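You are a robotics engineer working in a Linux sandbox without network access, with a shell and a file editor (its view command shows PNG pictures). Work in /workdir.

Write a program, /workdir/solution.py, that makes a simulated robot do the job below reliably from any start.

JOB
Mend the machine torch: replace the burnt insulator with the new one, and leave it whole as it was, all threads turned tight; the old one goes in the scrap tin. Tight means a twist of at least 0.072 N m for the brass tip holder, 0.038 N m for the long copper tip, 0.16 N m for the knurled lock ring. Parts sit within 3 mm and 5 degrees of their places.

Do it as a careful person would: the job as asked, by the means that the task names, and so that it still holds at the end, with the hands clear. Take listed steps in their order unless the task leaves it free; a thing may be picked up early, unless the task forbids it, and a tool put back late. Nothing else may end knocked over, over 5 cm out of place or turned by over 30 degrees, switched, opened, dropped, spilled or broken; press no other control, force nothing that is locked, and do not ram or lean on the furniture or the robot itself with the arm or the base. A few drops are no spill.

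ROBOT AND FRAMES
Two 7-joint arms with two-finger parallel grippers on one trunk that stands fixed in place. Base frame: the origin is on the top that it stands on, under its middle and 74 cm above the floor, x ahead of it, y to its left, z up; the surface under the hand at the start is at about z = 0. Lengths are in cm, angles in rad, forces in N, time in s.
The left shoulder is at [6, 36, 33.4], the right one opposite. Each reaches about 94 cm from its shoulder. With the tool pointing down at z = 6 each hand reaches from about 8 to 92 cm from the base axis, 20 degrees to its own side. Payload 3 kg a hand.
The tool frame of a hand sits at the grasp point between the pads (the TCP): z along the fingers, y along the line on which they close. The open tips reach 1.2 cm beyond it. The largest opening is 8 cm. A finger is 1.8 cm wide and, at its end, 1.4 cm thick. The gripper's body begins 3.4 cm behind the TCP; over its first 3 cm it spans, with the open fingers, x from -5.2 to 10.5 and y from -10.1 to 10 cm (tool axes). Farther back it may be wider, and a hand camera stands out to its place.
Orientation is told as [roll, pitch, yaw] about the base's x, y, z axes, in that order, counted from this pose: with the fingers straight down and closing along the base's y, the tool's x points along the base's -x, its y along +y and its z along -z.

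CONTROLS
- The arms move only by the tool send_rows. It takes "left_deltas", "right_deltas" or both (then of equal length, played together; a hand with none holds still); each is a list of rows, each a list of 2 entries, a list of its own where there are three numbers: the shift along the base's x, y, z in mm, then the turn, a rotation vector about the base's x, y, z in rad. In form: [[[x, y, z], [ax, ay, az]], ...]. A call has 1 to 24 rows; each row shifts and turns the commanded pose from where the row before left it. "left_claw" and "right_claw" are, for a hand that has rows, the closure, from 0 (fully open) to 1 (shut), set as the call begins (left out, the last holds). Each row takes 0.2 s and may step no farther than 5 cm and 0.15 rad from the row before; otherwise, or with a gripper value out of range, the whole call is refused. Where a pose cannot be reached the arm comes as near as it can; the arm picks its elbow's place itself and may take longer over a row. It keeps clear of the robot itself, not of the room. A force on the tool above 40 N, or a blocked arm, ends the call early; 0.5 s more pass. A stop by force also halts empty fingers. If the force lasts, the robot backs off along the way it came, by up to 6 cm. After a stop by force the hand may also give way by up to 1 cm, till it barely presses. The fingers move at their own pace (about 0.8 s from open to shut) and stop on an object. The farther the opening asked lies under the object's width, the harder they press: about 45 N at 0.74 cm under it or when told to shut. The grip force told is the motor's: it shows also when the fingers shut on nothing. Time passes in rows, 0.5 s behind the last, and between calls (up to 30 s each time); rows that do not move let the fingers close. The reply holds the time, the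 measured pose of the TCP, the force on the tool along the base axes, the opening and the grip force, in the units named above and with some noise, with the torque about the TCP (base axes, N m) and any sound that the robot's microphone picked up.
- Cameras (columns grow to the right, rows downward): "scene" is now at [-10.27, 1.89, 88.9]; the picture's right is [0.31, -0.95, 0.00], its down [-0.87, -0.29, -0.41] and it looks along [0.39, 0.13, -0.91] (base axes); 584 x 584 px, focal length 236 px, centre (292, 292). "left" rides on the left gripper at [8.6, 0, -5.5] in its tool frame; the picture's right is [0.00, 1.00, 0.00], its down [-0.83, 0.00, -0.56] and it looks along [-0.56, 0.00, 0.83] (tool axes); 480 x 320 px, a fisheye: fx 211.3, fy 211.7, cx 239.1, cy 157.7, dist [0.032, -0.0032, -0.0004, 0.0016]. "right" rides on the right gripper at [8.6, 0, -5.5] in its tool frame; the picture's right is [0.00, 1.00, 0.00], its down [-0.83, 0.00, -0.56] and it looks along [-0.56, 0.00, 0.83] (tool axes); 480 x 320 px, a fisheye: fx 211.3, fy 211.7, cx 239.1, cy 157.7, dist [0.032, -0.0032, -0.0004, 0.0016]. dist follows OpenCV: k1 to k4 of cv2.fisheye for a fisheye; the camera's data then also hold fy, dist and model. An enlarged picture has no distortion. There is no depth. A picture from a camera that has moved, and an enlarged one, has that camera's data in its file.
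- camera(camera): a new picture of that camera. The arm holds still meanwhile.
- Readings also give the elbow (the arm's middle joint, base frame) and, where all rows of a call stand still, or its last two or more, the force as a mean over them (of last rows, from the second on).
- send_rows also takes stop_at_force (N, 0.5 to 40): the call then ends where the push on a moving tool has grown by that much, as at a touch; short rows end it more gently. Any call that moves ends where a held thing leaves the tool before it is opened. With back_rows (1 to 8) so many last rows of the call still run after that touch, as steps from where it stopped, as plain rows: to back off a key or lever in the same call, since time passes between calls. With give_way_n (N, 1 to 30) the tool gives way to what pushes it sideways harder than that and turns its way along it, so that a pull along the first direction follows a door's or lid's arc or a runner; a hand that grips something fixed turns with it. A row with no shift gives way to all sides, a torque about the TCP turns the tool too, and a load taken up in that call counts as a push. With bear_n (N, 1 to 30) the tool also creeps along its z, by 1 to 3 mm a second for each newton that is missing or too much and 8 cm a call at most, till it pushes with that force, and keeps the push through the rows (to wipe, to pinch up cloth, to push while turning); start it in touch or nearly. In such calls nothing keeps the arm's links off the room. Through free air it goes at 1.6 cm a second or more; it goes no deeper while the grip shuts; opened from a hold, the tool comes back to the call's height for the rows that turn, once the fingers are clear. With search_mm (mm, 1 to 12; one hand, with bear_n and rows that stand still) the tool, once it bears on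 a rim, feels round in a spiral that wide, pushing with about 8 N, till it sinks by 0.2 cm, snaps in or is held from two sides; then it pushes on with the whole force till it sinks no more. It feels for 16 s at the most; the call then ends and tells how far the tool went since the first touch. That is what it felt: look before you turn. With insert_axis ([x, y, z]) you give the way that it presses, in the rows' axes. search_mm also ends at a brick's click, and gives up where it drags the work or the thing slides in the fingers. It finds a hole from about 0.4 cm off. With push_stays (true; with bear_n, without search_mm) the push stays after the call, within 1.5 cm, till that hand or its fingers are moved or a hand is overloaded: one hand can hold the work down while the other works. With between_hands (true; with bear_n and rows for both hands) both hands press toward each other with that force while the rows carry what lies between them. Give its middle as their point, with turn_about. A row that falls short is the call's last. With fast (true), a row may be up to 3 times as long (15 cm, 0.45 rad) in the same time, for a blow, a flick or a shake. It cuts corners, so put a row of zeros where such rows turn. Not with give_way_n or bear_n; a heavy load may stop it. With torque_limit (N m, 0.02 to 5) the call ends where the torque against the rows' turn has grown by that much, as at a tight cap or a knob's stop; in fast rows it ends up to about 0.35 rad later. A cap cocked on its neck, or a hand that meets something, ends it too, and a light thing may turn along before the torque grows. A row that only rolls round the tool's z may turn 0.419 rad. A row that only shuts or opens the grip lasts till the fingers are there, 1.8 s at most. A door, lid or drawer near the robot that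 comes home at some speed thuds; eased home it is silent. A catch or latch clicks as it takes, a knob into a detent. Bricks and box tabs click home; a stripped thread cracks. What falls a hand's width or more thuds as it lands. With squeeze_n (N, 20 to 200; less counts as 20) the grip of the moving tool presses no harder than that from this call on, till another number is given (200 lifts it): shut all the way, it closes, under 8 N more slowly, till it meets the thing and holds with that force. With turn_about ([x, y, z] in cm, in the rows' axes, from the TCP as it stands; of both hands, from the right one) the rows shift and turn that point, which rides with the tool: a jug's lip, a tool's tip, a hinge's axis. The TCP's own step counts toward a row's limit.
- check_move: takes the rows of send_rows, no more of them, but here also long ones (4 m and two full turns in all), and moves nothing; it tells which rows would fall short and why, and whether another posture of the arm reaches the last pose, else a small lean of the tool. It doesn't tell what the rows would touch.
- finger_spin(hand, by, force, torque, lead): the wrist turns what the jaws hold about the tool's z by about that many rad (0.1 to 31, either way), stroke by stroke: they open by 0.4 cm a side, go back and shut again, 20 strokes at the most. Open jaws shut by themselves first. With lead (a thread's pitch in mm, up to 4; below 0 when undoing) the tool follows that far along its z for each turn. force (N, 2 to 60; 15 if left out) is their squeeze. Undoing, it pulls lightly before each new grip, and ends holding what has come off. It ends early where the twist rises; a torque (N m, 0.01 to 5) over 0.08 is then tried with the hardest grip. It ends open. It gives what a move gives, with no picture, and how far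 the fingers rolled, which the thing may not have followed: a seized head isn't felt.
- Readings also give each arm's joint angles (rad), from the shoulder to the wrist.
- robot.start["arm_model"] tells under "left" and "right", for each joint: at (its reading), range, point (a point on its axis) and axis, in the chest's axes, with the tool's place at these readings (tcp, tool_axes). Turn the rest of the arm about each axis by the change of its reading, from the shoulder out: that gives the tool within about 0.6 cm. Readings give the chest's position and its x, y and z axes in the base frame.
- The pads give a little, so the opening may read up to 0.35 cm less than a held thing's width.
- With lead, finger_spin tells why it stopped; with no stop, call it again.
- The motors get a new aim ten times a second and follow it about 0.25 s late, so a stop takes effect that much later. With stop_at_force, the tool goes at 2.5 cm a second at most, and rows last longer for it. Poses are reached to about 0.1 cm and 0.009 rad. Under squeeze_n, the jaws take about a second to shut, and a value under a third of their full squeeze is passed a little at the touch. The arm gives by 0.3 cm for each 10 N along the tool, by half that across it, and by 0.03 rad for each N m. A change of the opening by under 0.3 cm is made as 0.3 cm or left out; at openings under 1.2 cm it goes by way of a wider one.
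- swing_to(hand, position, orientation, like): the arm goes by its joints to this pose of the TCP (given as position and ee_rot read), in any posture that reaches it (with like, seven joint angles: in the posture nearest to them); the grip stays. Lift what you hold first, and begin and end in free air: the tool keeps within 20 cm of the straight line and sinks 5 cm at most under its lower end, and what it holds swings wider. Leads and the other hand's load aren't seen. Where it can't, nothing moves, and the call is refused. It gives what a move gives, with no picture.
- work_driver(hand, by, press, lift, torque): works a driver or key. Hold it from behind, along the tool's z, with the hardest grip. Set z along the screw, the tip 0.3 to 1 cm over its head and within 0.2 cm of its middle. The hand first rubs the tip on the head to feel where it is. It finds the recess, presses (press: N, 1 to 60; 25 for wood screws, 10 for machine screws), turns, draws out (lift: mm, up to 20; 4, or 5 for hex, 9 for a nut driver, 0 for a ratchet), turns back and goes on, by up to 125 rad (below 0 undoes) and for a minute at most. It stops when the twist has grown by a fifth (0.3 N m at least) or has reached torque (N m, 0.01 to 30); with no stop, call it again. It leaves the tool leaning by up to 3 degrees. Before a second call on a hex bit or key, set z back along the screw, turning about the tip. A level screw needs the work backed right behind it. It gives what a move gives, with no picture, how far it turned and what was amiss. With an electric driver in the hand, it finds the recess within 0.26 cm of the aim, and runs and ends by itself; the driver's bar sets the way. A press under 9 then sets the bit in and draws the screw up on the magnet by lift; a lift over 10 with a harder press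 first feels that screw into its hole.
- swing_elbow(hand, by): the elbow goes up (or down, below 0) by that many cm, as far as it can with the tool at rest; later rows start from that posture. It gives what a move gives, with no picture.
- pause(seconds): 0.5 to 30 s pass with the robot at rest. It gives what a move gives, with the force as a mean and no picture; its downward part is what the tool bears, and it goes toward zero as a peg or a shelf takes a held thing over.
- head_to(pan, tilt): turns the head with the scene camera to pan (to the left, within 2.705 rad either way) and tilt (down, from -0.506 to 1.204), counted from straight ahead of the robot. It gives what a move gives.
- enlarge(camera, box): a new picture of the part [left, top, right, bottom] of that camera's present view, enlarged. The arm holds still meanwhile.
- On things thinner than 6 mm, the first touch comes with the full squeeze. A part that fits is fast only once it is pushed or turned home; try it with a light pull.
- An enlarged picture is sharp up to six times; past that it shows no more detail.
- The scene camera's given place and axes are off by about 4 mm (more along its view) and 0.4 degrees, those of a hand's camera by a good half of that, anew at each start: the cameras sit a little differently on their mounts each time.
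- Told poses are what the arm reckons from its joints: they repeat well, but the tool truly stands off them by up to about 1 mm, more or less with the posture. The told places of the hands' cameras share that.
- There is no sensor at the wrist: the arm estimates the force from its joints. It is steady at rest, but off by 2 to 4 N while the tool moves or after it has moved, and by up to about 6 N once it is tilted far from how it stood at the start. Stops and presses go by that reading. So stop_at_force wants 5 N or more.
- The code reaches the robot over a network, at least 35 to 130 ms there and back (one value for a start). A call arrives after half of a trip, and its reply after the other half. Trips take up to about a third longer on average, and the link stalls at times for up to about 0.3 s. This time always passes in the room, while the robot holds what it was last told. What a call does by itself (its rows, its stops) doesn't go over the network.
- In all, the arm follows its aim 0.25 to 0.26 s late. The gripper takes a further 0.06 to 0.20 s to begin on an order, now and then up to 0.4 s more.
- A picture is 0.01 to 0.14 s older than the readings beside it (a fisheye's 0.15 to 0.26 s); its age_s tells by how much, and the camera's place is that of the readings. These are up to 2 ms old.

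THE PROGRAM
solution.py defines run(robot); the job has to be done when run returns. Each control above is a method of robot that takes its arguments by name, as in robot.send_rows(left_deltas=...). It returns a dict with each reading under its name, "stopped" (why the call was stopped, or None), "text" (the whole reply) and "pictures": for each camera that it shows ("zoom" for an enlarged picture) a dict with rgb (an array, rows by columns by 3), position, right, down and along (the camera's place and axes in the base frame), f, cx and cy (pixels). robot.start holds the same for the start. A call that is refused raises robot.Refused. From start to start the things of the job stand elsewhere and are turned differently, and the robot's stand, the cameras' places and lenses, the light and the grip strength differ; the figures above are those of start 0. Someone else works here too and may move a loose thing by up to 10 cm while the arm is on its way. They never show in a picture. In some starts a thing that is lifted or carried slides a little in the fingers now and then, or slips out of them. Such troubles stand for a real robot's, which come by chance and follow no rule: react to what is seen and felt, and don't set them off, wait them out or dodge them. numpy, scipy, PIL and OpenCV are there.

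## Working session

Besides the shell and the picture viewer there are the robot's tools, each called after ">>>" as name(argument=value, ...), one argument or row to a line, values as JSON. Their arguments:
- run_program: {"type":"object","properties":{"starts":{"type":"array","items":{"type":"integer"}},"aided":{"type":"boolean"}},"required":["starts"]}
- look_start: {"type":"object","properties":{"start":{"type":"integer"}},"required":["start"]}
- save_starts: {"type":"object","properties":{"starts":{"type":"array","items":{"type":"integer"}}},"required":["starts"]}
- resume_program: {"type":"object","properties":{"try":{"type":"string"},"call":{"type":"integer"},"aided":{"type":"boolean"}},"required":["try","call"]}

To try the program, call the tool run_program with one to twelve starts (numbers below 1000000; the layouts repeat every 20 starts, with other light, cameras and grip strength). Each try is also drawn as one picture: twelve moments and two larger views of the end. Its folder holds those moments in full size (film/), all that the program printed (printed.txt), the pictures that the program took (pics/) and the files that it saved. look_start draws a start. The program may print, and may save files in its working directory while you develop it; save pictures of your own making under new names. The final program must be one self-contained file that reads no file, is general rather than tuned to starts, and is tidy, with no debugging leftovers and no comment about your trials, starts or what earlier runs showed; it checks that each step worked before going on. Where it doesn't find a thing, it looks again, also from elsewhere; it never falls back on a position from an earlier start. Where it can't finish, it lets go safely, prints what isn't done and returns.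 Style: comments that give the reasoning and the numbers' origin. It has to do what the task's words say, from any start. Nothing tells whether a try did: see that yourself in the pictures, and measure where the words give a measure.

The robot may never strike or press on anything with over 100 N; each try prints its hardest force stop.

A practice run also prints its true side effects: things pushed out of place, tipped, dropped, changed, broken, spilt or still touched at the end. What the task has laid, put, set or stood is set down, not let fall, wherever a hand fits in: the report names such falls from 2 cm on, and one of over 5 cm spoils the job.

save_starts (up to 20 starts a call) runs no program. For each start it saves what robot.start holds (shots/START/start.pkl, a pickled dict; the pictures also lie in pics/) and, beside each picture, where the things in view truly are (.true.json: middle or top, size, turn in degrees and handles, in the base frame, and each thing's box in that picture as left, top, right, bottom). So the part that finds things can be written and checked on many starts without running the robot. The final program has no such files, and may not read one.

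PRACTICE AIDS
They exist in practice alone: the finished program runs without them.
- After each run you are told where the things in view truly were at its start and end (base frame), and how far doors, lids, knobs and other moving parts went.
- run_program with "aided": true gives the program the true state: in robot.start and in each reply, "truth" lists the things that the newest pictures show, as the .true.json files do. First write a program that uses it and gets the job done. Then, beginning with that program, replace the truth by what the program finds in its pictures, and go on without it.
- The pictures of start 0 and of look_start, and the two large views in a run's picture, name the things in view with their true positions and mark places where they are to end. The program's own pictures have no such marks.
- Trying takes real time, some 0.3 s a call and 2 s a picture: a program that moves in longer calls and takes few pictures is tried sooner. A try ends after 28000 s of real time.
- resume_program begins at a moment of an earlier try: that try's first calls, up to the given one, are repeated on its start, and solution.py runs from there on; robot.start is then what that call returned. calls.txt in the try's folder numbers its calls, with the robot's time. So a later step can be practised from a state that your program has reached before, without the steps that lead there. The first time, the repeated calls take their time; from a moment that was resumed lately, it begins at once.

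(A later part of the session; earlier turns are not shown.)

```bash
cd /workdir && cat dev/p3_arm.py
```

```text
# ---------------------------------------------------------------- one arm

NEAR, FAR = 31.0, 75.0  # from its base, an arm reaches the table upright between these
APART = 27.0  # the robot stops a leaning wrist 21 from the other arm's base; 6 more are wanted
# The torch is fixed to the bench, whose right end stands against a wall 65 from it. An elbow
# measures 10 from its joint; 3 more are kept. Till the torch is found, it gets 8 past its shoulder.
WALL, ELBOW_ROOM = 65 - 10 - 3, 8


class Arm:
    """One arm with its gripper and camera. aim is the commanded pose, which rows count from."""

    def __init__(self, robot, side):
        self.robot, self.side = robot, side
        self.sign = 1 if side == "left" else -1
        self.model = robot.start["arm_model"][side]
        self.base = np.array(self.model["point"][0][:2])
        self.wrist = np.sort(self.sign * np.array(self.model["range"][6]))
        self.least_y = self.base[1] - ELBOW_ROOM if side == "right" else -np.inf  # of the elbow
        self.ease = 0.4 if side == "right" else 0.0  # the third joint's angle that best keeps off the wall
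        self.opening, self.load = 8.0, None
        self.offset = 0.0  # of the load's axis from the TCP, along the tool's x
        self.barred = []  # poses at which the arm has fallen short
        self.eye_error, self.wood, self.mount = np.zeros(3), 0.0, None
        self.read(robot.start)
        self.adopt()

    def read(self, reply):
        self.pos = np.array(reply[self.side + "_position"])
        self.axes = Rotation.from_euler("xyz", reply[self.side + "_ee_rot"]).as_matrix() * [-1, 1, -1]
        self.width, self.joints = reply[self.side + "_width"], reply[self.side + "_joint angles"]
        self.reply, self.short = reply, "out of reach" in reply["text"]

    def adopt(self, near=None):
        """Take the measured pose as the aim, as the robot does after a stop.

        The yaw counts on past half a turn, as the wrist joint does; near tells which turn.
        """
        if near is None:
            near = self.heading(self.pos) + self.sign * self.joints[6]
        yaw = near + wrap(np.arctan2(-self.axes[0, 1], self.axes[1, 1]) - near)
        self.aim = np.r_[self.pos, yaw, np.arctan2(self.axes[2, 0], -self.axes[2, 2])]
        self.aim_axes = self.axes

    def heading(self, xy):
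        return np.arctan2(xy[1] - self.base[1], xy[0] - self.base[0])

    def reach(self, points):
        return np.linalg.norm(points[..., :2] - self.base, axis=-1)

    def roll_range(self, xy):
        """The yaws that keep the wrist 0.3 from its stops, as (least, most)."""
        return self.heading(xy) + self.wrist + [0.3, -0.3]

    def may_reach(self, p):
        """A first, cheap test, by the wrist's place."""
        least, most = self.roll_range(p)
        return least < p[3] < most and NEAR < self.reach(wrist_at(p)) < FAR

    def strain(self, p):
        """How far the wrist is rolled from its middle, plus how much too near it is to the other
        arm's base, which mirrors its own."""
        return abs(p[3] - self.heading(p)) + max(APART - self.reach(wrist_at(p) * [1, -1, 1]), 0)

    def skeleton(self, joints):
        """A point on each joint's axis and the TCP; the joints' axes and the tool's three."""
        model = self.model
        points, axes = np.vstack([model["point"], model["tcp"]]), np.vstack([model["axis"], model["tool_axes"]])
        for k in range(6, -1, -1):
            turn = Rotation.from_rotvec(axes[k] * (joints[k] - model["at"][k])).as_matrix().T
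            points[k:], axes[k:] = points[k] + (points[k:] - points[k]) @ turn, axes[k:] @ turn
        return points + self.robot.start["chest position"], axes

    def elbows(self, poses):
        """Where the elbow will be at each pose, to 2: the arm follows by the least change of its joints."""
        joints = np.array(self.joints)
        for p in poses:
            for share in (0.5, 1, 1):
                points, axes = self.skeleton(joints)
                miss = np.r_[p[:3] - points[7], Rotation.from_matrix(tool_axes(*p[3:]) @ axes[7:]).as_rotvec()]
                jacobian = np.c_[np.cross(axes[:7], points[7] - points[:7]), axes[:7]].T
                joints += share * np.linalg.pinv(jacobian) @ miss
            yield points[3]

    def off_wall(self, poses, slack=0.0):
        """Whether the elbow keeps its distance from the wall on that way, or at least gets no nearer."""
        now, *then = (y for _, y, _ in self.elbows([self.aim, *poses]))
        return all(y > min(self.least_y, now - 0.3) - slack for y in then)

    def rows(self, poses):
        """Rows through the poses, rounded as the robot rounds them, and where they lead."""
        pos, axes, rows = self.aim[:3], self.aim_axes, []
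        for p in poses:
            shift = np.round((p[:3] - pos) * 10, 1)
            turn = np.round(Rotation.from_matrix(tool_axes(*p[3:]) @ axes.T).as_rotvec(), 3)
            turn *= np.abs(turn).max() > 0.0015  # a resting row stays one
            pos, axes = pos + shift / 10, Rotation.from_rotvec(turn).as_matrix() @ axes
            rows.append([shift.tolist(), turn.tolist()])
        return rows, pos, axes

    def can(self, stops):
        """Whether the arm can follow straight lines through the stops."""
        lines = list(zip([self.aim, *stops], stops))
        barred = [q for q in self.barred if gap(q, self.aim) > 3]  # it has to get away from one
        if any(gap(p, q) < 2.5 for q in barred for a, b in lines for p in line(a, b, 2.0)):
            return False
        poses = [p for a, b in lines for p in line(a, b, 99, 2.0)]
        reply = self.robot.check_move(**{self.side + "_deltas": self.rows(poses)[0]})
        return "fall short" not in reply["text"] and self.off_wall(self.path(stops, 4.0))

    def play(self, poses, opening=None, **options):
        """Go through the poses, a row each. False if the arm stopped or fell short."""
        if opening is not None:
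            self.opening = opening
        for k in range(0, len(poses), 24):
            batch = poses[k:k + 24]
            if not self.off_wall(batch, 1.0):  # a way that was just good as planned still passes
                self.lift_elbow()
                if not self.off_wall(batch, 1.0):
                    raise Setback("the elbow would meet the wall")
            rows, pos, axes = self.rows(batch)
            order = {self.side + "_deltas": rows, self.side + "_claw": 1 - self.opening / 8}
            self.read(self.robot.send_rows(**order, **options))
            arrived = not self.reply["stopped"] and not self.short
            if arrived:
                self.aim, self.aim_axes = np.r_[pos, batch[-1][3:]], axes
            else:
                self.adopt(batch[len(batch) // 2][3])
            if self.load and "left the tool" in self.reply["text"]:
                self.shut()  # that is also told of a part that has only slid; the width decides
                raise Setback(f"the {self.load.name} has slid in the fingers")
            if self.load and self.width < 0.5:
                name, self.load = self.load.name, None
                raise Setback(f"the {name} has slipped out of the fingers")
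            if not arrived:
                return False
        return True

    def path(self, stops, step):
        """Straight lines through the stops; a resting row at each keeps the arm from cutting it."""
        return [p for a, b in zip([self.aim, *stops], stops) if np.abs(b - a).max() > 0.01
                for p in line(a, b, step) + [b]]

    def follow(self, poses, opening=None):
        """Play the poses. An arm that falls short may be hemmed in, so it backs out the way it came."""
        start = self.aim
        if self.play(poses, opening):
            return
        goal = poses[-1][:3].round()
        if "force" in (self.reply["stopped"] or ""):
            raise Setback(f"the {self.side} hand has met something on its way to {goal}")
        self.barred.append(self.aim)
        back = [start, *poses][np.argmin([gap(p, self.aim) for p in poses])::-1]
        self.play(line(self.aim, back[0], turn=0.07) + back[1:])
        raise OutOfReach(f"the {self.side} arm does not reach {goal}")

    def go(self, goal, step=4.0):
        self.follow(self.path([goal], step))

    def rise(self, z, step=4.0):
        self.go(raised(self.aim, max(z, self.aim[2])), step=step)

    def feel_to(self, z, force, opening=None, slack=0.6):
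        """Go down or up to z, or until the push has grown by force. True if within slack of z.

        The force reading jumps by up to 4 N as the arm sets off, so one early stop proves nothing.
        """
        goal = raised(self.aim, z)
        for _ in range(2):
            self.play([self.aim, *line(self.aim, goal, 0.4), goal], opening, stop_at_force=force)
            if abs(self.pos[2] - z) < 0.6:
                return True
        if self.short:
            self.barred.append(self.aim)
        return abs(self.pos[2] - z) < slack

    def shut(self, squeeze=22):
        """Grip; 22 N hold a part against some 18 N along the fingers, and then let it slide."""
        self.play([self.aim], 0.0, squeeze_n=squeeze)

    def open(self, opening=None):
        """Let go; if no opening is given, one that leaves the usual room round what is held."""
        self.load = None
        self.play([self.aim], opening or min(self.width + SPARE, 8.0))

    def expect(self, part, widths=None):
        """Make sure that the shut fingers have the part between them."""
        least, most = widths or part.widths
        if not least < self.width < most:
            raise Setback(f"the fingers do not find the {part.name}")

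    def lift_elbow(self):
        self.read(self.robot.swing_elbow(hand=self.side, by=20))
        self.adopt(self.aim[3])

    def straighten(self):
        """Rolling the hand swings the elbow sideways, and long ways then swing it farther. The third
        joint tells by how much. Beyond 1.1 the elbow may not come back the way it went."""
        if abs(self.joints[2]) > 0.5:
            self.lift_elbow()
        if abs(self.joints[2]) > 1.1:
            self.untwist()

    def untwist(self):
        """Swing to the same pose with the third joint's turn given to the first, which shares its axis
        when the upper arm is upright. A swing may stray far and sink by 5, and a load hangs by up to 7,
        so it is made that high over the leaflet, or as high as the wall allows."""
        heights = np.linspace(max(self.aim[2], LEAFLET_TOP + 13), self.aim[2], 8)
        self.play(next(filter(self.off_wall, (self.path([raised(self.aim, z)], 3.0) for z in heights))))
        q, angles = self.joints, self.reply[self.side + "_ee_rot"]
        order = dict(hand=self.side, position=self.pos.tolist(), orientation=list(angles),
                     like=[q[0] + q[2] - self.ease, q[1], self.ease, q[3], 0.0, q[5], q[6]])
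        for _ in range(4):
            with contextlib.suppress(self.robot.Refused):  # its planner does not find the way every time
                self.read(self.robot.swing_to(**order))
                return self.adopt()

    def view(self, picture):
        return View(picture, self.axes @ self.eye_error, self.wood)

    def look(self):
        picture = self.robot.camera(camera=self.side)["pictures"][self.side]
        if self.mount is None:
            self.mount = self.view(picture)  # the same camera, in tool axes
            self.mount.eye, self.mount.axes = (self.mount.eye - self.pos) @ self.axes, self.mount.axes @ self.axes
        view = self.view(picture)
        if np.isscalar(self.wood):
            # The middle of the picture looks at the table's working area, which is mostly bare.
            table = lattice(np.arange(14, 38), np.arange(-20, 20), [0])
            self.wood = view.wood = np.median(view.sample(view.colours(), table[view.shows(table)]), 0)
        return view

    def zoom(self, part, foot, margin):
        """An enlarged picture that takes in the part and a margin round it."""
        r = part.radius + margin
        box = foot + lattice([-r, r], [-r, r], [0, part.height])
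        pixels = self.mount.project((box - self.pos) @ self.axes)
        low, high, size = pixels.min(0), pixels.max(0), self.mount.rgb.shape[1::-1]
        half = np.clip((high - low).max() / 2, 40, 110)  # under 80 pixels it shows no more
        middle = np.clip((low + high) / 2, half, np.array(size) - half)
        box = [int(v) for v in np.r_[middle - half, middle + half]]
        return self.view(self.robot.enlarge(camera=self.side, box=box)["pictures"]["zoom"])
```

```bash
cd /workdir && sed -n 1,350p dev/p4_job.py
```

```text
# ---------------------------------------------------------------- the job

TRIES = 8
HOVER = 2.3  # the TCP's height over a part for a look at it: the finger tips are 1.1 clear
# The pitches at which the hand still gets its finger tips down to the table: the camera
# is in the way beyond the first, the box on the hand's back beyond the second.
LOW, HIGH = np.radians([-30, 50])
PITCHES = np.radians([0, 20, -15, 35, -30, 50])
# What the hand does at a part, as (turn, pitch): one grip, or two a quarter turn apart.
ONCE, TWICE = [(0.0, 0.0)], [(turn, 0.0) for turn in np.linspace(0, np.pi / 2, 7)]


class Job:
    def __init__(self, robot):
        self.robot = robot
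        self.arms = Arm(robot, "left"), Arm(robot, "right")
        self.main = self.helper = self.active = None
        self.torch = self.plate = self.leaflet = self.tin = None
        self.on_torch = {OLD, DIFFUSER, HOLDER, NOZZLE}
        self.places = {}  # the foot and the axis of each part that is off the torch and not in a hand
        self.shapes = {}  # the shape that a part had when it was last sought
        # The robot's own mast with its foot and bracket, and the arms' bases.
        self.body = [post([0, 0], 5, 9), slab(np.zeros(3), (7.5, 3, 12)), post([-1, 0], 3, 99),
                     *[post(arm.base - [3, 0], 11, 40) for arm in self.arms]]

    # ---- room to move

    @property
    def stack(self):
        """The height of the torch's top as it is now."""
        return max([STEM_TOP] + [part.seat + part.height for part in self.on_torch])

    def things(self, but=None):
        """The obstacles on the table; none before the survey, whose poses are over them all."""
        if self.leaflet is None:
            return []
        found = [easel(self.leaflet), slab(self.tin, TIN, hollow=True)]
        found += [rod(part, *place) for part, place in self.places.items() if part is not but]
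        if but is not TORCH:
            # The plate counts 0.2 lower: the fingers may come as near to its top as to the table.
            found += [slab(self.plate, np.subtract(PLATE, 0.2 * UP)), slab(self.plate, BLOCK),
                      post(self.torch, RING.radius, NECK_TOP), post(self.torch, 1.3, self.stack)]
            found += [post(xy, 0.7, top) for *xy, top in placed(BOLTS, self.plate)]
        return found

    def room(self, p, things, opening, load=None):
        """How far the hand and its load are, at that pose, from the nearest of the things.
        The fingers count both open and half shut, so that nothing else gets between them."""
        points = np.vstack([HAND, finger_points(opening), finger_points(opening / 2)]) @ tool_axes(*p[3:]).T
        if load:
            points = np.vstack([points, shell([-load.radius] * 2 + [-load.hang], [load.radius] * 2 + [0])])
        return min([distance(p[:3] + points).min() for distance in things], default=99)

    def floor(self, points):
        """The height at which a part would stand at each point."""
        levels = (self.tin, TIN, TIN_FLOOR), (self.plate, PLATE, PLATE[2])
        return np.max([z * (slab(place, size)(points * [1, 1, 0]) < 0) for place, size, z in levels], 0)

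    def lowest_way(self, arm, goal, then):
        """The stops of the lowest way to the goal that keeps 1.5 clear and that the arm can
        follow, also on through the poses of then. None if there is no such way.

        Nothing on the table overhangs, so straight up and down is always free. An empty hand
        stays over 11, which clears the tallest loose part even if that has been moved.
        """
        things, opening = self.things(), max(arm.opening, arm.width)

        def way(style, height):
            a, b = raised(arm.aim, max(arm.aim[2], height)), raised(goal, max(goal[2], height))
            middle = (a + b) / 2
            return {"straight": [a, b], "turn first": [a, np.r_[a[:3], b[3:]], b],
                    "turn last": [a, np.r_[b[:3], a[3:]], b],
                    "mid table": [a, np.r_[28, 0, middle[2:4], 0], b],
                    "far out": [a, np.r_[arm.base + 55 * unit(middle[:2] - arm.base), middle[2:4], 0], b]}[style]

        def clear(stops):
            return all(self.room(p, things, opening, arm.load) > 1.5
                       for a, b in zip(stops, stops[1:]) for p in line(a, b, 2.0, 0.2))

        styles = ["straight", "turn first", "turn last", "mid table", "far out"]
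        for height in np.arange(11, 42, 2.0):
            for style in [s for s in styles if clear(way(s, height))]:
                stops = way(style, height) + [goal]
                if arm.can(stops + list(then)):
                    return stops
                styles.remove(style)
        return None

    def route(self, arm, goal, then=()):
        """Make the arm ready and find its way, if need be from an easier posture."""
        if self.active not in (None, arm):
            self.rest(self.active)  # only one arm at a time is over the work
        self.active = arm
        arm.straighten()
        stops = self.lowest_way(arm, goal, then)
        if stops is None and abs(arm.joints[2] - arm.ease) > 0.5:
            arm.untwist()
            stops = self.lowest_way(arm, goal, then)
        return stops

    def travel(self, arm, goal):
        stops = self.route(arm, goal)
        if stops is None:
            raise OutOfReach(f"the {arm.side} arm has no free way to {goal[:3].round()}")
        arm.follow(arm.path(stops, 3.0 if arm.load else 4.0))

    def rest(self, arm):
        """Out ahead of its own base, where the elbow stands over the shoulder."""
        self.travel(arm, pose(arm.base + [48, 6 * arm.sign], 38, 0.0))

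    def over_torch(self, arm, roll=0.0):
        self.travel(arm, pose(self.torch, self.stack + 3, arm.heading(self.torch) + roll))

    def grips(self, arm, part, point, series=ONCE, yaw=None, opening=None, aside=0.0, up=0.0):
        """The poses in which the arm can go through a series of (turn, pitch) with its TCP at
        a point of the part, or as low over it as the hand gets. Empty if it cannot.

        The yaw that the series counts from is free unless it is given.
        aside and up shift the TCP from there, across the pads and upward.
        """
        yaws = arm.heading(point) + around(4, np.pi / 24) if yaw is None else yaw + TURN * np.arange(-2, 3)
        heights = [max(point[2], self.floor(point) + hand_depth(pitch)) + up for _, pitch in series]
        options = [[pose(point + aside * tool_axes(y, 0)[:, 0], z, y + turn, pitch)
                    for z, (turn, pitch) in zip(heights, series)] for y in yaws]
        things, scores = self.things(but=part) + self.body, np.full(len(yaws), -np.inf)
        for k, poses in enumerate(options):
            if all(map(arm.may_reach, poses)):
                room = min(self.room(p, things, opening or part.opening) for p in poses)
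                # Room counts up to 2.5; beyond that the yaw that is easiest on the wrist wins.
                if room > 0.25:
                    scores[k] = min(room, 2.5) - 0.25 * np.mean([arm.strain(p) for p in poses])
        while scores.max() > -np.inf:
            k = scores.argmax()
            if self.route(arm, raised(options[k][0], heights[0] + 4), options[k]):
                return options[k]
            scores[np.abs(yaws - yaws[k]) < 0.6] = -np.inf
        return []

    # ---- finding things

    def overview(self, arm):
        """Pictures from high over the table: two looking ahead, then one looking back.
        All are taken 44 or more from the arm's base, which keeps its elbow over its shoulder."""
        for y, yaw in ((-4, 0.0), (-17, 0.0), (-5, -3.6)):
            goal = pose([24, y * arm.sign], 36, yaw * arm.sign)
            if self.route(arm, goal):
                self.travel(arm, goal)
                yield arm.look()

    def find_tin(self, views, places):
        tin, score = locate(views, is_red, border(TIN, -0.8, TIN[2]), border(TIN, 1.2, TIN[2] / 2), places)
        if score > LOCATED:
            self.tin = tin
        return score > LOCATED

    def table_places(self, leaflet):
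        """Places and turns for a large thing, in front of the leaflet with its printed pictures."""
        places = lattice(np.arange(10, 60, 1.5), np.arange(-42, 43, 1.5), np.arange(8) * np.pi / 8)
        return places[easel(leaflet)(places * [1, 1, 0]) > 3]

    def find_furnishings(self, views):
        """The leaflet, the torch's plate and the tin; False unless the views show all three."""
        facing_us = lattice(np.arange(28, 66, 1.5), np.arange(-40, 41, 2), around(0.7, 0.07) - np.pi / 2)
        leaflet, score = locate(views, is_white, leaflet_border(-0.9), leaflet_border(0.9), facing_us)
        places = self.table_places(leaflet)
        plate, plate_score = locate(views, is_blue, border(PLATE, -0.7, PLATE[2]),
                                    border(PLATE, 1.0, PLATE[2] / 2), places)
        if min(score, plate_score) < LOCATED or not self.find_tin(views, places):
            return False
        self.leaflet, self.plate, self.torch = leaflet, plate, plate[:2].copy()
        self.arms[1].least_y = self.torch[1] - WALL
        return True

    def look_round(self):
        for arm in self.arms[::-1]:
            views = []
            for view in self.overview(arm):
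                views.append(view)
                if len(views) > 1 and self.find_furnishings(views):
                    return
        raise Setback("the torch, the tin and the leaflet are not all to be seen")

    def calibrate(self, arm):
        """Find the torch's axis and how far the camera sits from its told place.

        That error turns with the hand and the torch does not, so two opposite views part them.
        """
        if arm.mount is None and not any(self.overview(arm)):
            raise Setback(f"the {arm.side} camera gets no view of the table")
        for rolls in ((1.5, -1.6), (-0.3, -3.1)):
            terms, feet, scores = [], [], []
            for roll in rolls:
                self.over_torch(arm, roll * arm.sign)
                guess = at(self.torch, TORCH.seat)
                score, foot, _ = fit_upright(arm.zoom(TORCH, guess, 1.0), TORCH, guess, 1.8, depth=True)
                terms.append(np.c_[np.eye(3, 2), -arm.axes])
                feet.append(foot - TORCH.seat * UP)
                scores.append(score)
            solution = np.linalg.lstsq(np.vstack(terms), np.hstack(feet), rcond=None)[0]
            if min(scores) > SEEN:
                self.torch, arm.eye_error = solution[:2], arm.eye_error + solution[2:]
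                self.plate[:2] = self.torch
                return
        raise Setback(f"the {arm.side} camera does not make out the torch")

    def feel_axis(self, part):
        """Gripping a part that is screwed down pulls the hand onto the torch's axis along the line
        of closing, so two grips a quarter turn apart give the axis in the arm's own reckoning:
        to 0.1 on the nozzle, which gives a little, and to 0.03 on the holder."""
        arm = self.main
        self.over_torch(arm, arm.sign * np.pi / 4)
        arm.feel_to(part.seat + part.hold, 12, part.opening)
        for roll in (0, -arm.sign * np.pi / 2):
            arm.go(pose(self.torch, arm.aim[2], arm.aim[3] + roll))
            arm.shut()
            arm.expect(part)
            closing = arm.axes[:2, 1]
            self.torch = self.torch + closing * (closing @ (arm.pos[:2] - self.torch))
            arm.open(part.opening)
        arm.rise(self.stack + 3)

    def sightings(self, part):
        """Look all over the table with one hand's camera and then the other's. Yields
        the best fit for each patch of the part's colour."""
        table = lattice(np.arange(-6, 70, 0.4), np.arange(-56, 56, 0.4), [0])
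        table[:, 2] = self.floor(table) + part.height / 2
        reach = 1.2 + part.height / 3  # the patch may be anywhere along the part
        for arm in sorted(self.arms, key=lambda a: a is not self.active):
            things = self.things() + self.body
            for view in self.overview(arm):
                points = table[view.shows(table)]
                # The tin and the plate lend a small part their colour, except in an enlarged picture.
                for picture in (view, *(arm.zoom(part, at(xy, 0), 7) for xy in (self.tin, self.torch))):
                    for _, spot in zip(range(4), spots(picture, part, points, things)):
                        ground = at(spot, self.floor(spot))
                        yield fit_anyhow(arm.zoom(part, ground, reach + part.height / 3), part, ground, reach)
                        points = points[np.linalg.norm(points - spot, axis=1) > reach]

    def search(self, part):
        """Find the part on the table; False if it is nowhere to be seen."""
        self.places.pop(part, None)
        best = FOUND
        for score, foot, axis, shape in self.sightings(part):
            if score > best:
                best, place, self.shapes[part] = score, (foot, axis), shape
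            if best > SURE:
                break
        if best > FOUND:
            self.places[part] = place
        return best > FOUND

    def sits(self, part, z, slack=0.55):
        """Whether the part is seen on the torch with its foot at z, from one of three sides.
        A picture tells that height to 0.3."""
        arm = self.main
        for roll in (0, -1.0, 1.0):
            self.over_torch(arm, roll)
            found, score = level(arm.zoom(part, at(self.torch, part.seat), 1.0), part, self.torch)
            if score > SEEN and abs(found - z) < slack:
                return True
        return False

    # ---- taking and putting

    def pick(self, arm, part, poses, widths=None):
        """Take the part off the table. A grip centres it along the line of closing only, so
        for the stem it is gripped a second time, a quarter turn on."""
        foot, axis = self.places[part]
        first, last, opening = poses[0], poses[-1], (widths or part.widths)[1] + SPARE
        arm.open(opening)
        self.travel(arm, raised(first, foot[2] + part.height + HOVER))
        if axis is UP and not first[4]:  # only then does the camera see it past the fingers
            score, seen, _ = fit_upright(arm.zoom(part, foot, 1.2), part, foot, 1.5)
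            # The outline of a neighbour fits too, if the part itself has been taken away.
            if score < SEEN or any(distance(seen + 0.3 * UP) < 0 for distance in self.things(but=part)):
                raise Setback(f"the {part.name} is not where it was")
            arm.go(pose(first[:3] + seen - foot, *arm.aim[2:]))
        if not arm.feel_to(first[2], 8):
            raise Setback(f"something is in the way of the {part.name}")
        arm.shut()
        centre = arm.pos
        if last is not first:
            arm.expect(part)
            arm.open(opening)
            arm.go(pose(centre, *last[2:]))
            arm.shut()
        arm.expect(part, widths)
        del self.places[part]
        arm.load, arm.offset = part, (centre - arm.pos) @ arm.axes[:, 0]
        if not arm.feel_to(arm.aim[2] + 3, 12):
            arm.open()
            raise Setback(f"the fingers have caught on something beside the {part.name}")

    def lift_off(self, part):
        """Draw the part off the torch with the main hand."""
        arm = self.main
        if part is HOLDER:
            self.undo(HOLDER_THREAD)
        else:
            self.over_torch(arm)
            arm.feel_to(part.seat + part.hold, 10, part.opening)
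            arm.shut()
            arm.expect(part)
        grip, arm.load, arm.offset = arm.aim, part, 0.0
        self.on_torch.remove(part)
        if not arm.feel_to(self.stack + part.hang + 1.5, 10):
            arm.feel_to(grip[2], 10)
            arm.open()
            self.on_torch.add(part)
            if part is NOZZLE:  # its ring takes the thread again if it falls back onto it
                arm.rise(self.stack + 3)
                self.unscrew(RING_THREAD, RING_THREAD.turns)
            raise Setback(f"the {part.name} is stuck on the torch")

    def set_down(self, arm, goal):
        """Lower the load at that pose until it bears, which it should 0.3 before the hand stops."""
        part = arm.load
        self.travel(arm, raised(goal, goal[2] + part.sag + 1.0))
        if not arm.feel_to(goal[2] - 0.3, 6) and arm.short:
            raise OutOfReach(f"the {arm.side} arm does not get the {part.name} down")
        arm.open()
        self.places[part] = at(goal, self.floor(goal[:3])), UP
        arm.rise(self.places[part][0][2] + part.height + HOVER)

    def park(self, arm, next_arm, series=None, hold=None):
        """Put the arm's load on a free spot of the table that next_arm reaches too. The spot has
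        room for the series (see grips), whose first pose puts it down, with the TCP at hold."""
        part = arm.load
        series = series or (TWICE if arm is self.main else ONCE)
        points = lattice(np.arange(13, 48), np.arange(-34, 35), [0])
        room = np.min([distance(points) for distance in self.things() + self.body + [slab(self.tin, TIN)]], 0)
        # The hand sweeps a circle of 11 at a height that only the torch and the nozzle reach.
        tall = [self.torch] + [foot for other, (foot, _) in self.places.items() if NOZZLE in (other, part)]
        apart = np.array([np.linalg.norm(points[:, :2] - xy[:2], axis=1) for xy in tall])
        scores = np.minimum(room, 7) + np.minimum(apart.min(0), 14) - 0.1 * apart[0]
        scores += np.minimum(np.linalg.norm(points, axis=1) - 21, 0)  # the arms shy away from the mast
        lean = WRIST * abs(np.sin(series[0][1]))  # half of it is left to the choice of the yaw
        for a in self.arms:
            # Well within the reach of the arms that need it, and well off the other's base.
            near, far = (NEAR + 5, FAR - 13) if a in (arm, next_arm) else (APART + lean / 2, 99)
            scores += 2 * np.minimum(a.reach(points) - near, 0) + np.minimum(far - a.reach(points), 0)
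        for _ in range(20):
            foot = points[scores.argmax()]
            poses = self.grips(arm, part, at(foot, hold or part.hold), series)
            with contextlib.suppress(OutOfReach):
                if poses:
                    self.set_down(arm, poses[0])
            if not arm.load:
                return
            scores[np.linalg.norm(points - foot, axis=1) < 4] = -np.inf
```

```bash
cd /workdir && sed -n 350,700p dev/p4_job.py
```

```text
            scores[np.linalg.norm(points - foot, axis=1) < 4] = -np.inf
        raise Setback(f"there is no free spot for the {part.name}")

    def ways_to_move(self, part):
        """The grips that may move a part as it stands or lies, the most useful first: the point,
        yaw and pitch, the widths, and the series and height for putting it down again."""
        foot, axis = self.places[part]
        if axis is UP:
            for pitch in PITCHES:
                yield foot + part.hold * UP, None, pitch, part.widths, [(0.0, pitch)] if pitch else None, None
            return
        # A fallen part is gripped across its waist, and stood up by pitching the hand through a
        # quarter turn. For the table to allow that, the hand has to lean over its top end first.
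        shape = self.shapes[part]
        waist, top = foot + axis * shape.waist, np.arctan2(axis[1], axis[0])
        steady = 0.7 * np.arctan(2 * part.radius / part.height)  # from this tilt it settles on its foot
        for side, pitch in ((1, LOW), (-1, HIGH), (1, 0.0)):
            upright = pitch + side * (np.pi / 2 + shape.droop)
            end = next(p for p in np.linspace(upright, 0, 50) if hand_depth(p) < max(shape.waist, 1.8))
            if abs(upright - end) < steady:
                yield waist, top + np.pi * (side > 0), pitch, part.widths, [(0.0, end)], shape.waist - 0.2
        # Where there is no room for that, any grip will do to lay it where there is.
        # The closing fingers turn a part that they meet askew, by its ends or, 1.8 wide, by its wall.
        for turn in sorted(np.arange(-7, 9) * np.pi / 8, key=lambda turn: abs(np.sin(turn))):
            c, s, wide = abs(np.cos(turn)), abs(np.sin(turn)), part.widths[1]
            most = min(wide * c + (part.height + 0.3) * s, (wide + 1.8 * s) / max(c, 0.01))
            for pitch in PITCHES if most + SPARE < 8 else ():
                yield waist, top + np.pi - turn, pitch, (0.6, most), [(0.0, pitch), (turn, LOW)], part.radius

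    def move(self, part, next_arm):
        """Bring a part that next_arm cannot take as it is to a better spot, with whichever arm can.
        False if neither can get at it, not even with the side or the very tip of the pads."""
        fallen = self.places[part][1] is not UP
        arms = sorted(self.arms, key=lambda a: a is not next_arm)
        for up, aside, way, arm in itertools.product((0, 0.5), (0, 0.6, -0.6), self.ways_to_move(part), arms):
            point, yaw, pitch, widths, series, hold = way
            poses = self.grips(arm, part, point, [(0.0, pitch)], yaw, widths[1] + SPARE, aside, up)
            if poses:
                self.pick(arm, part, poses, widths)
                if fallen:
                    arm.rise(self.stack + 3)  # it sticks out sideways
                self.park(arm, next_arm, series, hold)
                if fallen and not self.search(part):
                    raise Setback(f"the {part.name} has rolled away")
                return True
        return False

    def fetch(self, arm, part, series):
        """End with the part upright in that arm's hand, wherever it is now."""
        if part in self.on_torch:
            self.lift_off(part)
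            if arm is self.main:
                return
            self.park(self.main, arm)
        if part not in self.places:
            raise Setback(f"the {part.name} is lost")
        for _ in range(5):
            foot, axis = self.places[part]
            poses = axis is UP and self.grips(arm, part, foot + part.hold * UP, series)
            if poses:
                return self.pick(arm, part, poses)
            # If it cannot even be moved, a part within the hand's span may be in the way.
            apart = {p: np.linalg.norm(f - foot) for p, (f, _) in self.places.items() if not self.in_tin(p)}
            others = sorted((p for p in apart if p is not part and apart[p] < 11), key=apart.get)
            if not self.move(part, arm) and not any(self.move(other, self.main) for other in others):
                break
        raise Setback(f"the {arm.side} hand cannot get at the {part.name}")

    def in_tin(self, part):
        return part in self.places and slab(self.tin, TIN)(self.places[part][0]) < 0

    def look_at_tin(self, arm, yaw):
        """Find the tin again from just over it, or else from the overview: it is a loose thing."""
        self.travel(arm, pose(self.tin, TIN[2] + 4, yaw))
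        nearby = self.tin + lattice(around(3, 1), around(3, 1), around(0.4, 0.2))
        if not self.find_tin([arm.look()], nearby):
            if not any(self.find_tin([view], self.table_places(self.leaflet)) for view in self.overview(arm)):
                raise Setback("the tin is nowhere to be seen")

    def grip_in_tin(self, arm, part):
        poses = self.grips(arm, part, at(self.tin, TIN_FLOOR + part.hold))
        return poses[0] if poses else None

    # ---- threads

    def stroke_ends(self, thread):
        """The yaw at which the hand comes down round the part, and the other end of the longest
        stroke that has room and that the arm can make."""
        arm = self.main
        yaws = arm.heading(self.torch) - arm.sign * np.linspace(*thread.rolls, 25)
        grips = [thread.grip(self.torch, yaw, thread.tight) for yaw in yaws]
        things = self.things(but=TORCH) + self.body
        free = [self.room(p, things, thread.opening) > 2 for p in grips]
        spans = [(a, b) for a in range(25) for b in range(a + 5, 25) if all(free[a:b + 1])]
        while spans:
            a, b = max(spans, key=lambda span: span[1] - span[0])
            way = [pose(self.torch, self.stack + 4, yaws[a]), raised(grips[a], self.stack + 4)]
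            if arm.can(way + grips[a:b:3] + [grips[b]]):
                return yaws[a], yaws[b]
            spans = [(c, d) for c, d in spans if max(abs(c - a), abs(d - b)) > 2]
        raise Setback(f"there is no room to turn the {thread.part.name}")

    def engage(self, thread, z):
        """Come down round the part from above. Returns the lowest and highest yaw of a stroke."""
        arm = self.main
        self.over_torch(arm)
        entry, far = self.stroke_ends(thread)
        grip = thread.grip(self.torch, entry, z)
        arm.go(pose(self.torch, self.stack + 4, entry))
        arm.go(raised(grip, self.stack + 4))
        if not arm.feel_to(grip[2], 15, thread.opening):
            raise Setback(f"something is in the way of the {thread.part.name}")
        return np.sort([entry, far])

    def disengage(self, thread, ends):
        """Leave the part the way the hand came in."""
        arm = self.main
        entry = ends[::-arm.sign][0]
        arm.open(thread.opening)
        self.swing_back(thread, entry, thread.loose)
        arm.rise(self.stack + 4, step=2.5)
        arm.go(pose(self.torch, arm.aim[2], entry))

    def swing_back(self, thread, yaw, z):
        """Open the fingers and sweep round to that yaw."""
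        arm = self.main
        arm.follow([arm.aim] + thread.sweep(self.torch, [arm.aim[3], yaw], z), thread.opening)

    def comes_free(self):
        """Pull by 0.3, which is 10 N: a free part lets the hand rise by that, a thread by half at most."""
        arm = self.main
        held, before = arm.aim, arm.pos[2]
        arm.play([raised(held, held[2] + 0.3)] * 2)
        free = arm.pos[2] - before > 0.17
        arm.play([held])
        return free

    def undo(self, thread, done=0.0):
        """Unscrew the part, of whose turns so many are done, until it comes free, and keep hold
        of it. Returns the strokes' ends."""
        arm = self.main
        ends = self.engage(thread, thread.tight + done * thread.lead)
        stroke = (ends[1] - ends[0]) / TURN
        for turns in done + np.arange(0, thread.turns + 3, stroke):
            z = min(thread.tight + turns * thread.lead, thread.loose)
            self.swing_back(thread, ends[0], z)
            arm.shut(30)  # the jaws then pass 0.4 N m on the holder and 0.8 on the ring
            arm.expect(thread.part)
            arm.play(thread.sweep(self.torch, ends, z, stroke * thread.lead))
            if turns + stroke > thread.turns - 0.6 and self.comes_free():
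                return ends
        raise Setback(f"the {thread.part.name} does not come undone")

    def tighten(self, thread, ends, turns):
        """Screw the part home; turns of it are done.

        The jaws serve as a torque wrench. At 20 N they ride up the corners of the holder's
        hexagon at 0.25 N m and those of the ring's knurl at 0.55, over three times what is asked
        and half of what the threads stand. So the last turn goes row by row until they open.
        """
        arm = self.main
        stroke = (ends[1] - ends[0]) / TURN
        for turns in np.arange(turns, thread.turns + 3, stroke):
            z = max(thread.loose - turns * thread.lead, thread.tight + 0.05)
            self.swing_back(thread, ends[1], z)
            arm.shut(20)
            arm.expect(thread.part)
            # Aiming 0.1 low presses the part with 3 N, so that its thread takes.
            poses = thread.sweep(self.torch, ends[::-1], z - 0.1, -stroke * thread.lead * (turns < thread.turns))
            quick = int(np.clip((thread.turns - 0.7 - turns) / stroke, 0, 1) * len(poses))
            arm.play(poses[:quick])
            narrowest = arm.width
            for p in poses[quick:]:
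                if not arm.play([p]):
                    break
                narrowest = min(narrowest, arm.width)
                if arm.width > narrowest + 0.07:  # half the way from a flat to a corner of the knurl
                    return
        raise Setback(f"the {thread.part.name} does not come tight")

    # ---- the steps

    def survey(self, _):
        left = self.arms[0]
        self.rest(left)
        self.look_round()
        if not self.search(NEW):
            raise Setback(f"the {NEW.name} is nowhere to be seen")
        # The slanted hand needs room in front of its own base, so the farther arm works the
        # torch. The left one is preferred by 6: it has no wall beside its elbow.
        self.helper, self.main = sorted(self.arms, key=lambda a: a.reach(self.torch) + 6 * (a is left))
        for arm in (self.helper, self.main):
            self.calibrate(arm)
        self.feel_axis(NOZZLE)

    def unscrew(self, thread, done=0.0):
        self.disengage(thread, self.undo(thread, done))

    def take_off(self, part):
        """The part waits on the table, or stays where it has landed."""
        if part in self.on_torch:
            self.lift_off(part)
            self.park(self.main, self.main)

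    def scrap(self, part):
        """Lay the part on the tin's floor and see that it lies there."""
        if not self.in_tin(part):
            arm = next((a for a in (self.main, self.helper) if self.grip_in_tin(a, part) is not None), None)
            if arm is None:
                raise Setback("no hand can get into the tin")
            self.fetch(arm, part, ONCE)
            goal = self.grip_in_tin(arm, part)
            if goal is not None:
                self.look_at_tin(arm, goal[3])
            if goal is None or np.linalg.norm(self.tin[:2] - goal[:2]) > 1.5:
                raise Setback("the tin is not where it was")
            self.set_down(arm, pose(self.tin, *goal[2:]))
            self.look_at_tin(arm, goal[3])
            foot = self.places[part][0]
            score, foot, _ = fit_upright(arm.zoom(part, foot, 2.0), part, foot, 2.0)
            if score < SEEN or slab(self.tin, TIN)(foot) > 0:
                raise Setback(f"the {part.name} is not seen in the tin")

    def put_on(self, part):
        """Lower the part over the stem onto its seat; the holder also takes its thread."""
        arm = self.main
        self.fetch(arm, part, TWICE)
        self.travel(arm, pose(self.torch, self.stack + part.hang + 1.5, arm.heading(self.torch)))
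        ends = np.sort(self.stroke_ends(HOLDER_THREAD))[::-1] if part is HOLDER else [arm.aim[3]]
        axis = self.torch - arm.offset * tool_axes(ends[0], 0)[:2, 0]
        # The parts have a play of 0.1. One that meets a rim stops 1.4 or more over its seat, and is
        # tried again by that play to one side after another. 14 N is less than the grip holds.
        for shift in [0, *[0.11 * np.array([np.cos(a), np.sin(a)]) for a in 2.4 * np.arange(6)]]:
            arm.go(pose(axis + shift, arm.aim[2], ends[0]))
            if arm.feel_to(part.seat + part.hold - 0.1, 14, slack=1.0):
                break
            arm.rise(arm.aim[2] + 0.5)
        else:
            raise Setback(f"the {part.name} does not go down onto its seat")
        if part is HOLDER:
            arm.play(HOLDER_THREAD.sweep(self.torch, ends, arm.aim[2], -0.08))
            if self.comes_free():
                raise Setback(f"the {part.name} does not take its thread")
        arm.open(part.opening)
        self.on_torch.add(part)
        arm.rise(self.stack + 3)
        if not self.sits(part, part.seat):
            raise Setback(f"the {part.name} is not seen on its seat")

    def screw_home(self, thread):
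        """A thread that jams in its first turns feels tight too, but leaves its part too high."""
        ends = self.engage(thread, thread.loose)
        self.tighten(thread, ends, thread.started)
        self.disengage(thread, ends)
        if not self.sits(thread.part, thread.home, thread.loose - thread.tight - 0.25):
            raise Setback(f"the {thread.part.name} is tight but not seen to be home")

    def tighten_tip(self, _):
        """The tip was never undone; a short turn with the pads slipping on it makes sure of it."""
        arm = self.main
        self.over_torch(arm)
        arm.feel_to(TIP_GRIP, 10, 2.4)
        arm.shut(20)
        if not 0.7 < arm.width < 1.1:
            raise Setback("the tip is not in its holder")
        arm.play(line(arm.aim, arm.aim - [0, 0, 0, 0.4, 0], turn=0.05))
        arm.open()
        arm.rise(self.stack + 3)

    def steps(self):
        return [("find the things", self.survey, None),
                ("undo the lock ring", self.unscrew, RING_THREAD),
                ("take off the nozzle", self.take_off, NOZZLE),
                ("feel for the stem's axis", lambda _: self.feel_axis(HOLDER), None),
                ("take off the tip holder", self.take_off, HOLDER),
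                ("take off the gas diffuser", self.take_off, DIFFUSER),
                ("scrap the burnt insulator", self.scrap, OLD),
                ("fit the new insulator", self.put_on, NEW),
                ("fit the gas diffuser", self.put_on, DIFFUSER),
                ("fit the tip holder", self.put_on, HOLDER),
                ("tighten the tip holder", self.screw_home, HOLDER_THREAD),
                ("tighten the tip", self.tighten_tip, None),
                ("fit the nozzle", self.put_on, NOZZLE),
                ("tighten the lock ring", self.screw_home, RING_THREAD),
                ("clear the hands", lambda _: self.rest(self.main), None)]

    # ---- setbacks

    def withdraw(self):
        """Park what is held, or let go of it if it is stuck, and draw the hand back.
        True if a part was parked."""
        arm = self.active
        parks = arm.load and arm.feel_to(max(arm.aim[2], self.stack + arm.load.hang + 1.5), 10)
        if parks:
            self.park(arm, arm)
        if not arm.opening:
            arm.open()
        z = max(self.stack + 3, min(arm.aim[2] + 4, 30), arm.aim[2])
        arm.play(arm.path([raised(arm.aim, z)], 2.5))  # or as far as the arm gets
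        self.rest(arm)
        return parks

    def recover(self, subject):
        """Withdraw. If the step is about a part, look for what the hand has lost or missed.
        Unless that turns up on the table, the fingers will feel for it on the torch."""
        parked = self.withdraw()
        if not isinstance(subject, Part):
            return
        if not parked:
            self.places.pop(subject, None)
            self.on_torch.discard(subject)
        for part in (OLD, NEW, DIFFUSER, HOLDER, NOZZLE):
            if part not in self.places and part not in self.on_torch:
                self.on_torch.add(part)
                if not self.sits(part, part.seat) and self.search(part):
                    self.on_torch.remove(part)

    def insist(self, step, subject):
        """Repeat a step until it has worked. Returns the last setback if it never does."""
        setback = None
        for _ in range(TRIES):
            try:
                if setback:
                    self.recover(subject)
                step(subject)
                return None
            except (Setback, self.robot.Refused) as why:
                setback = why
        return setback


def run(robot):
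    job = Job(robot)
    steps = job.steps()
    for k, (_, step, subject) in enumerate(steps):
        setback = job.insist(step, subject)
        if setback:
            job.insist(lambda _: job.withdraw(), None)
            print(f"Stopped, as {setback}. Not done: {', '.join(name for name, *_ in steps[k:])}.")
            return
    print("The torch is mended and tight, and the burnt insulator is in the tin.")
```

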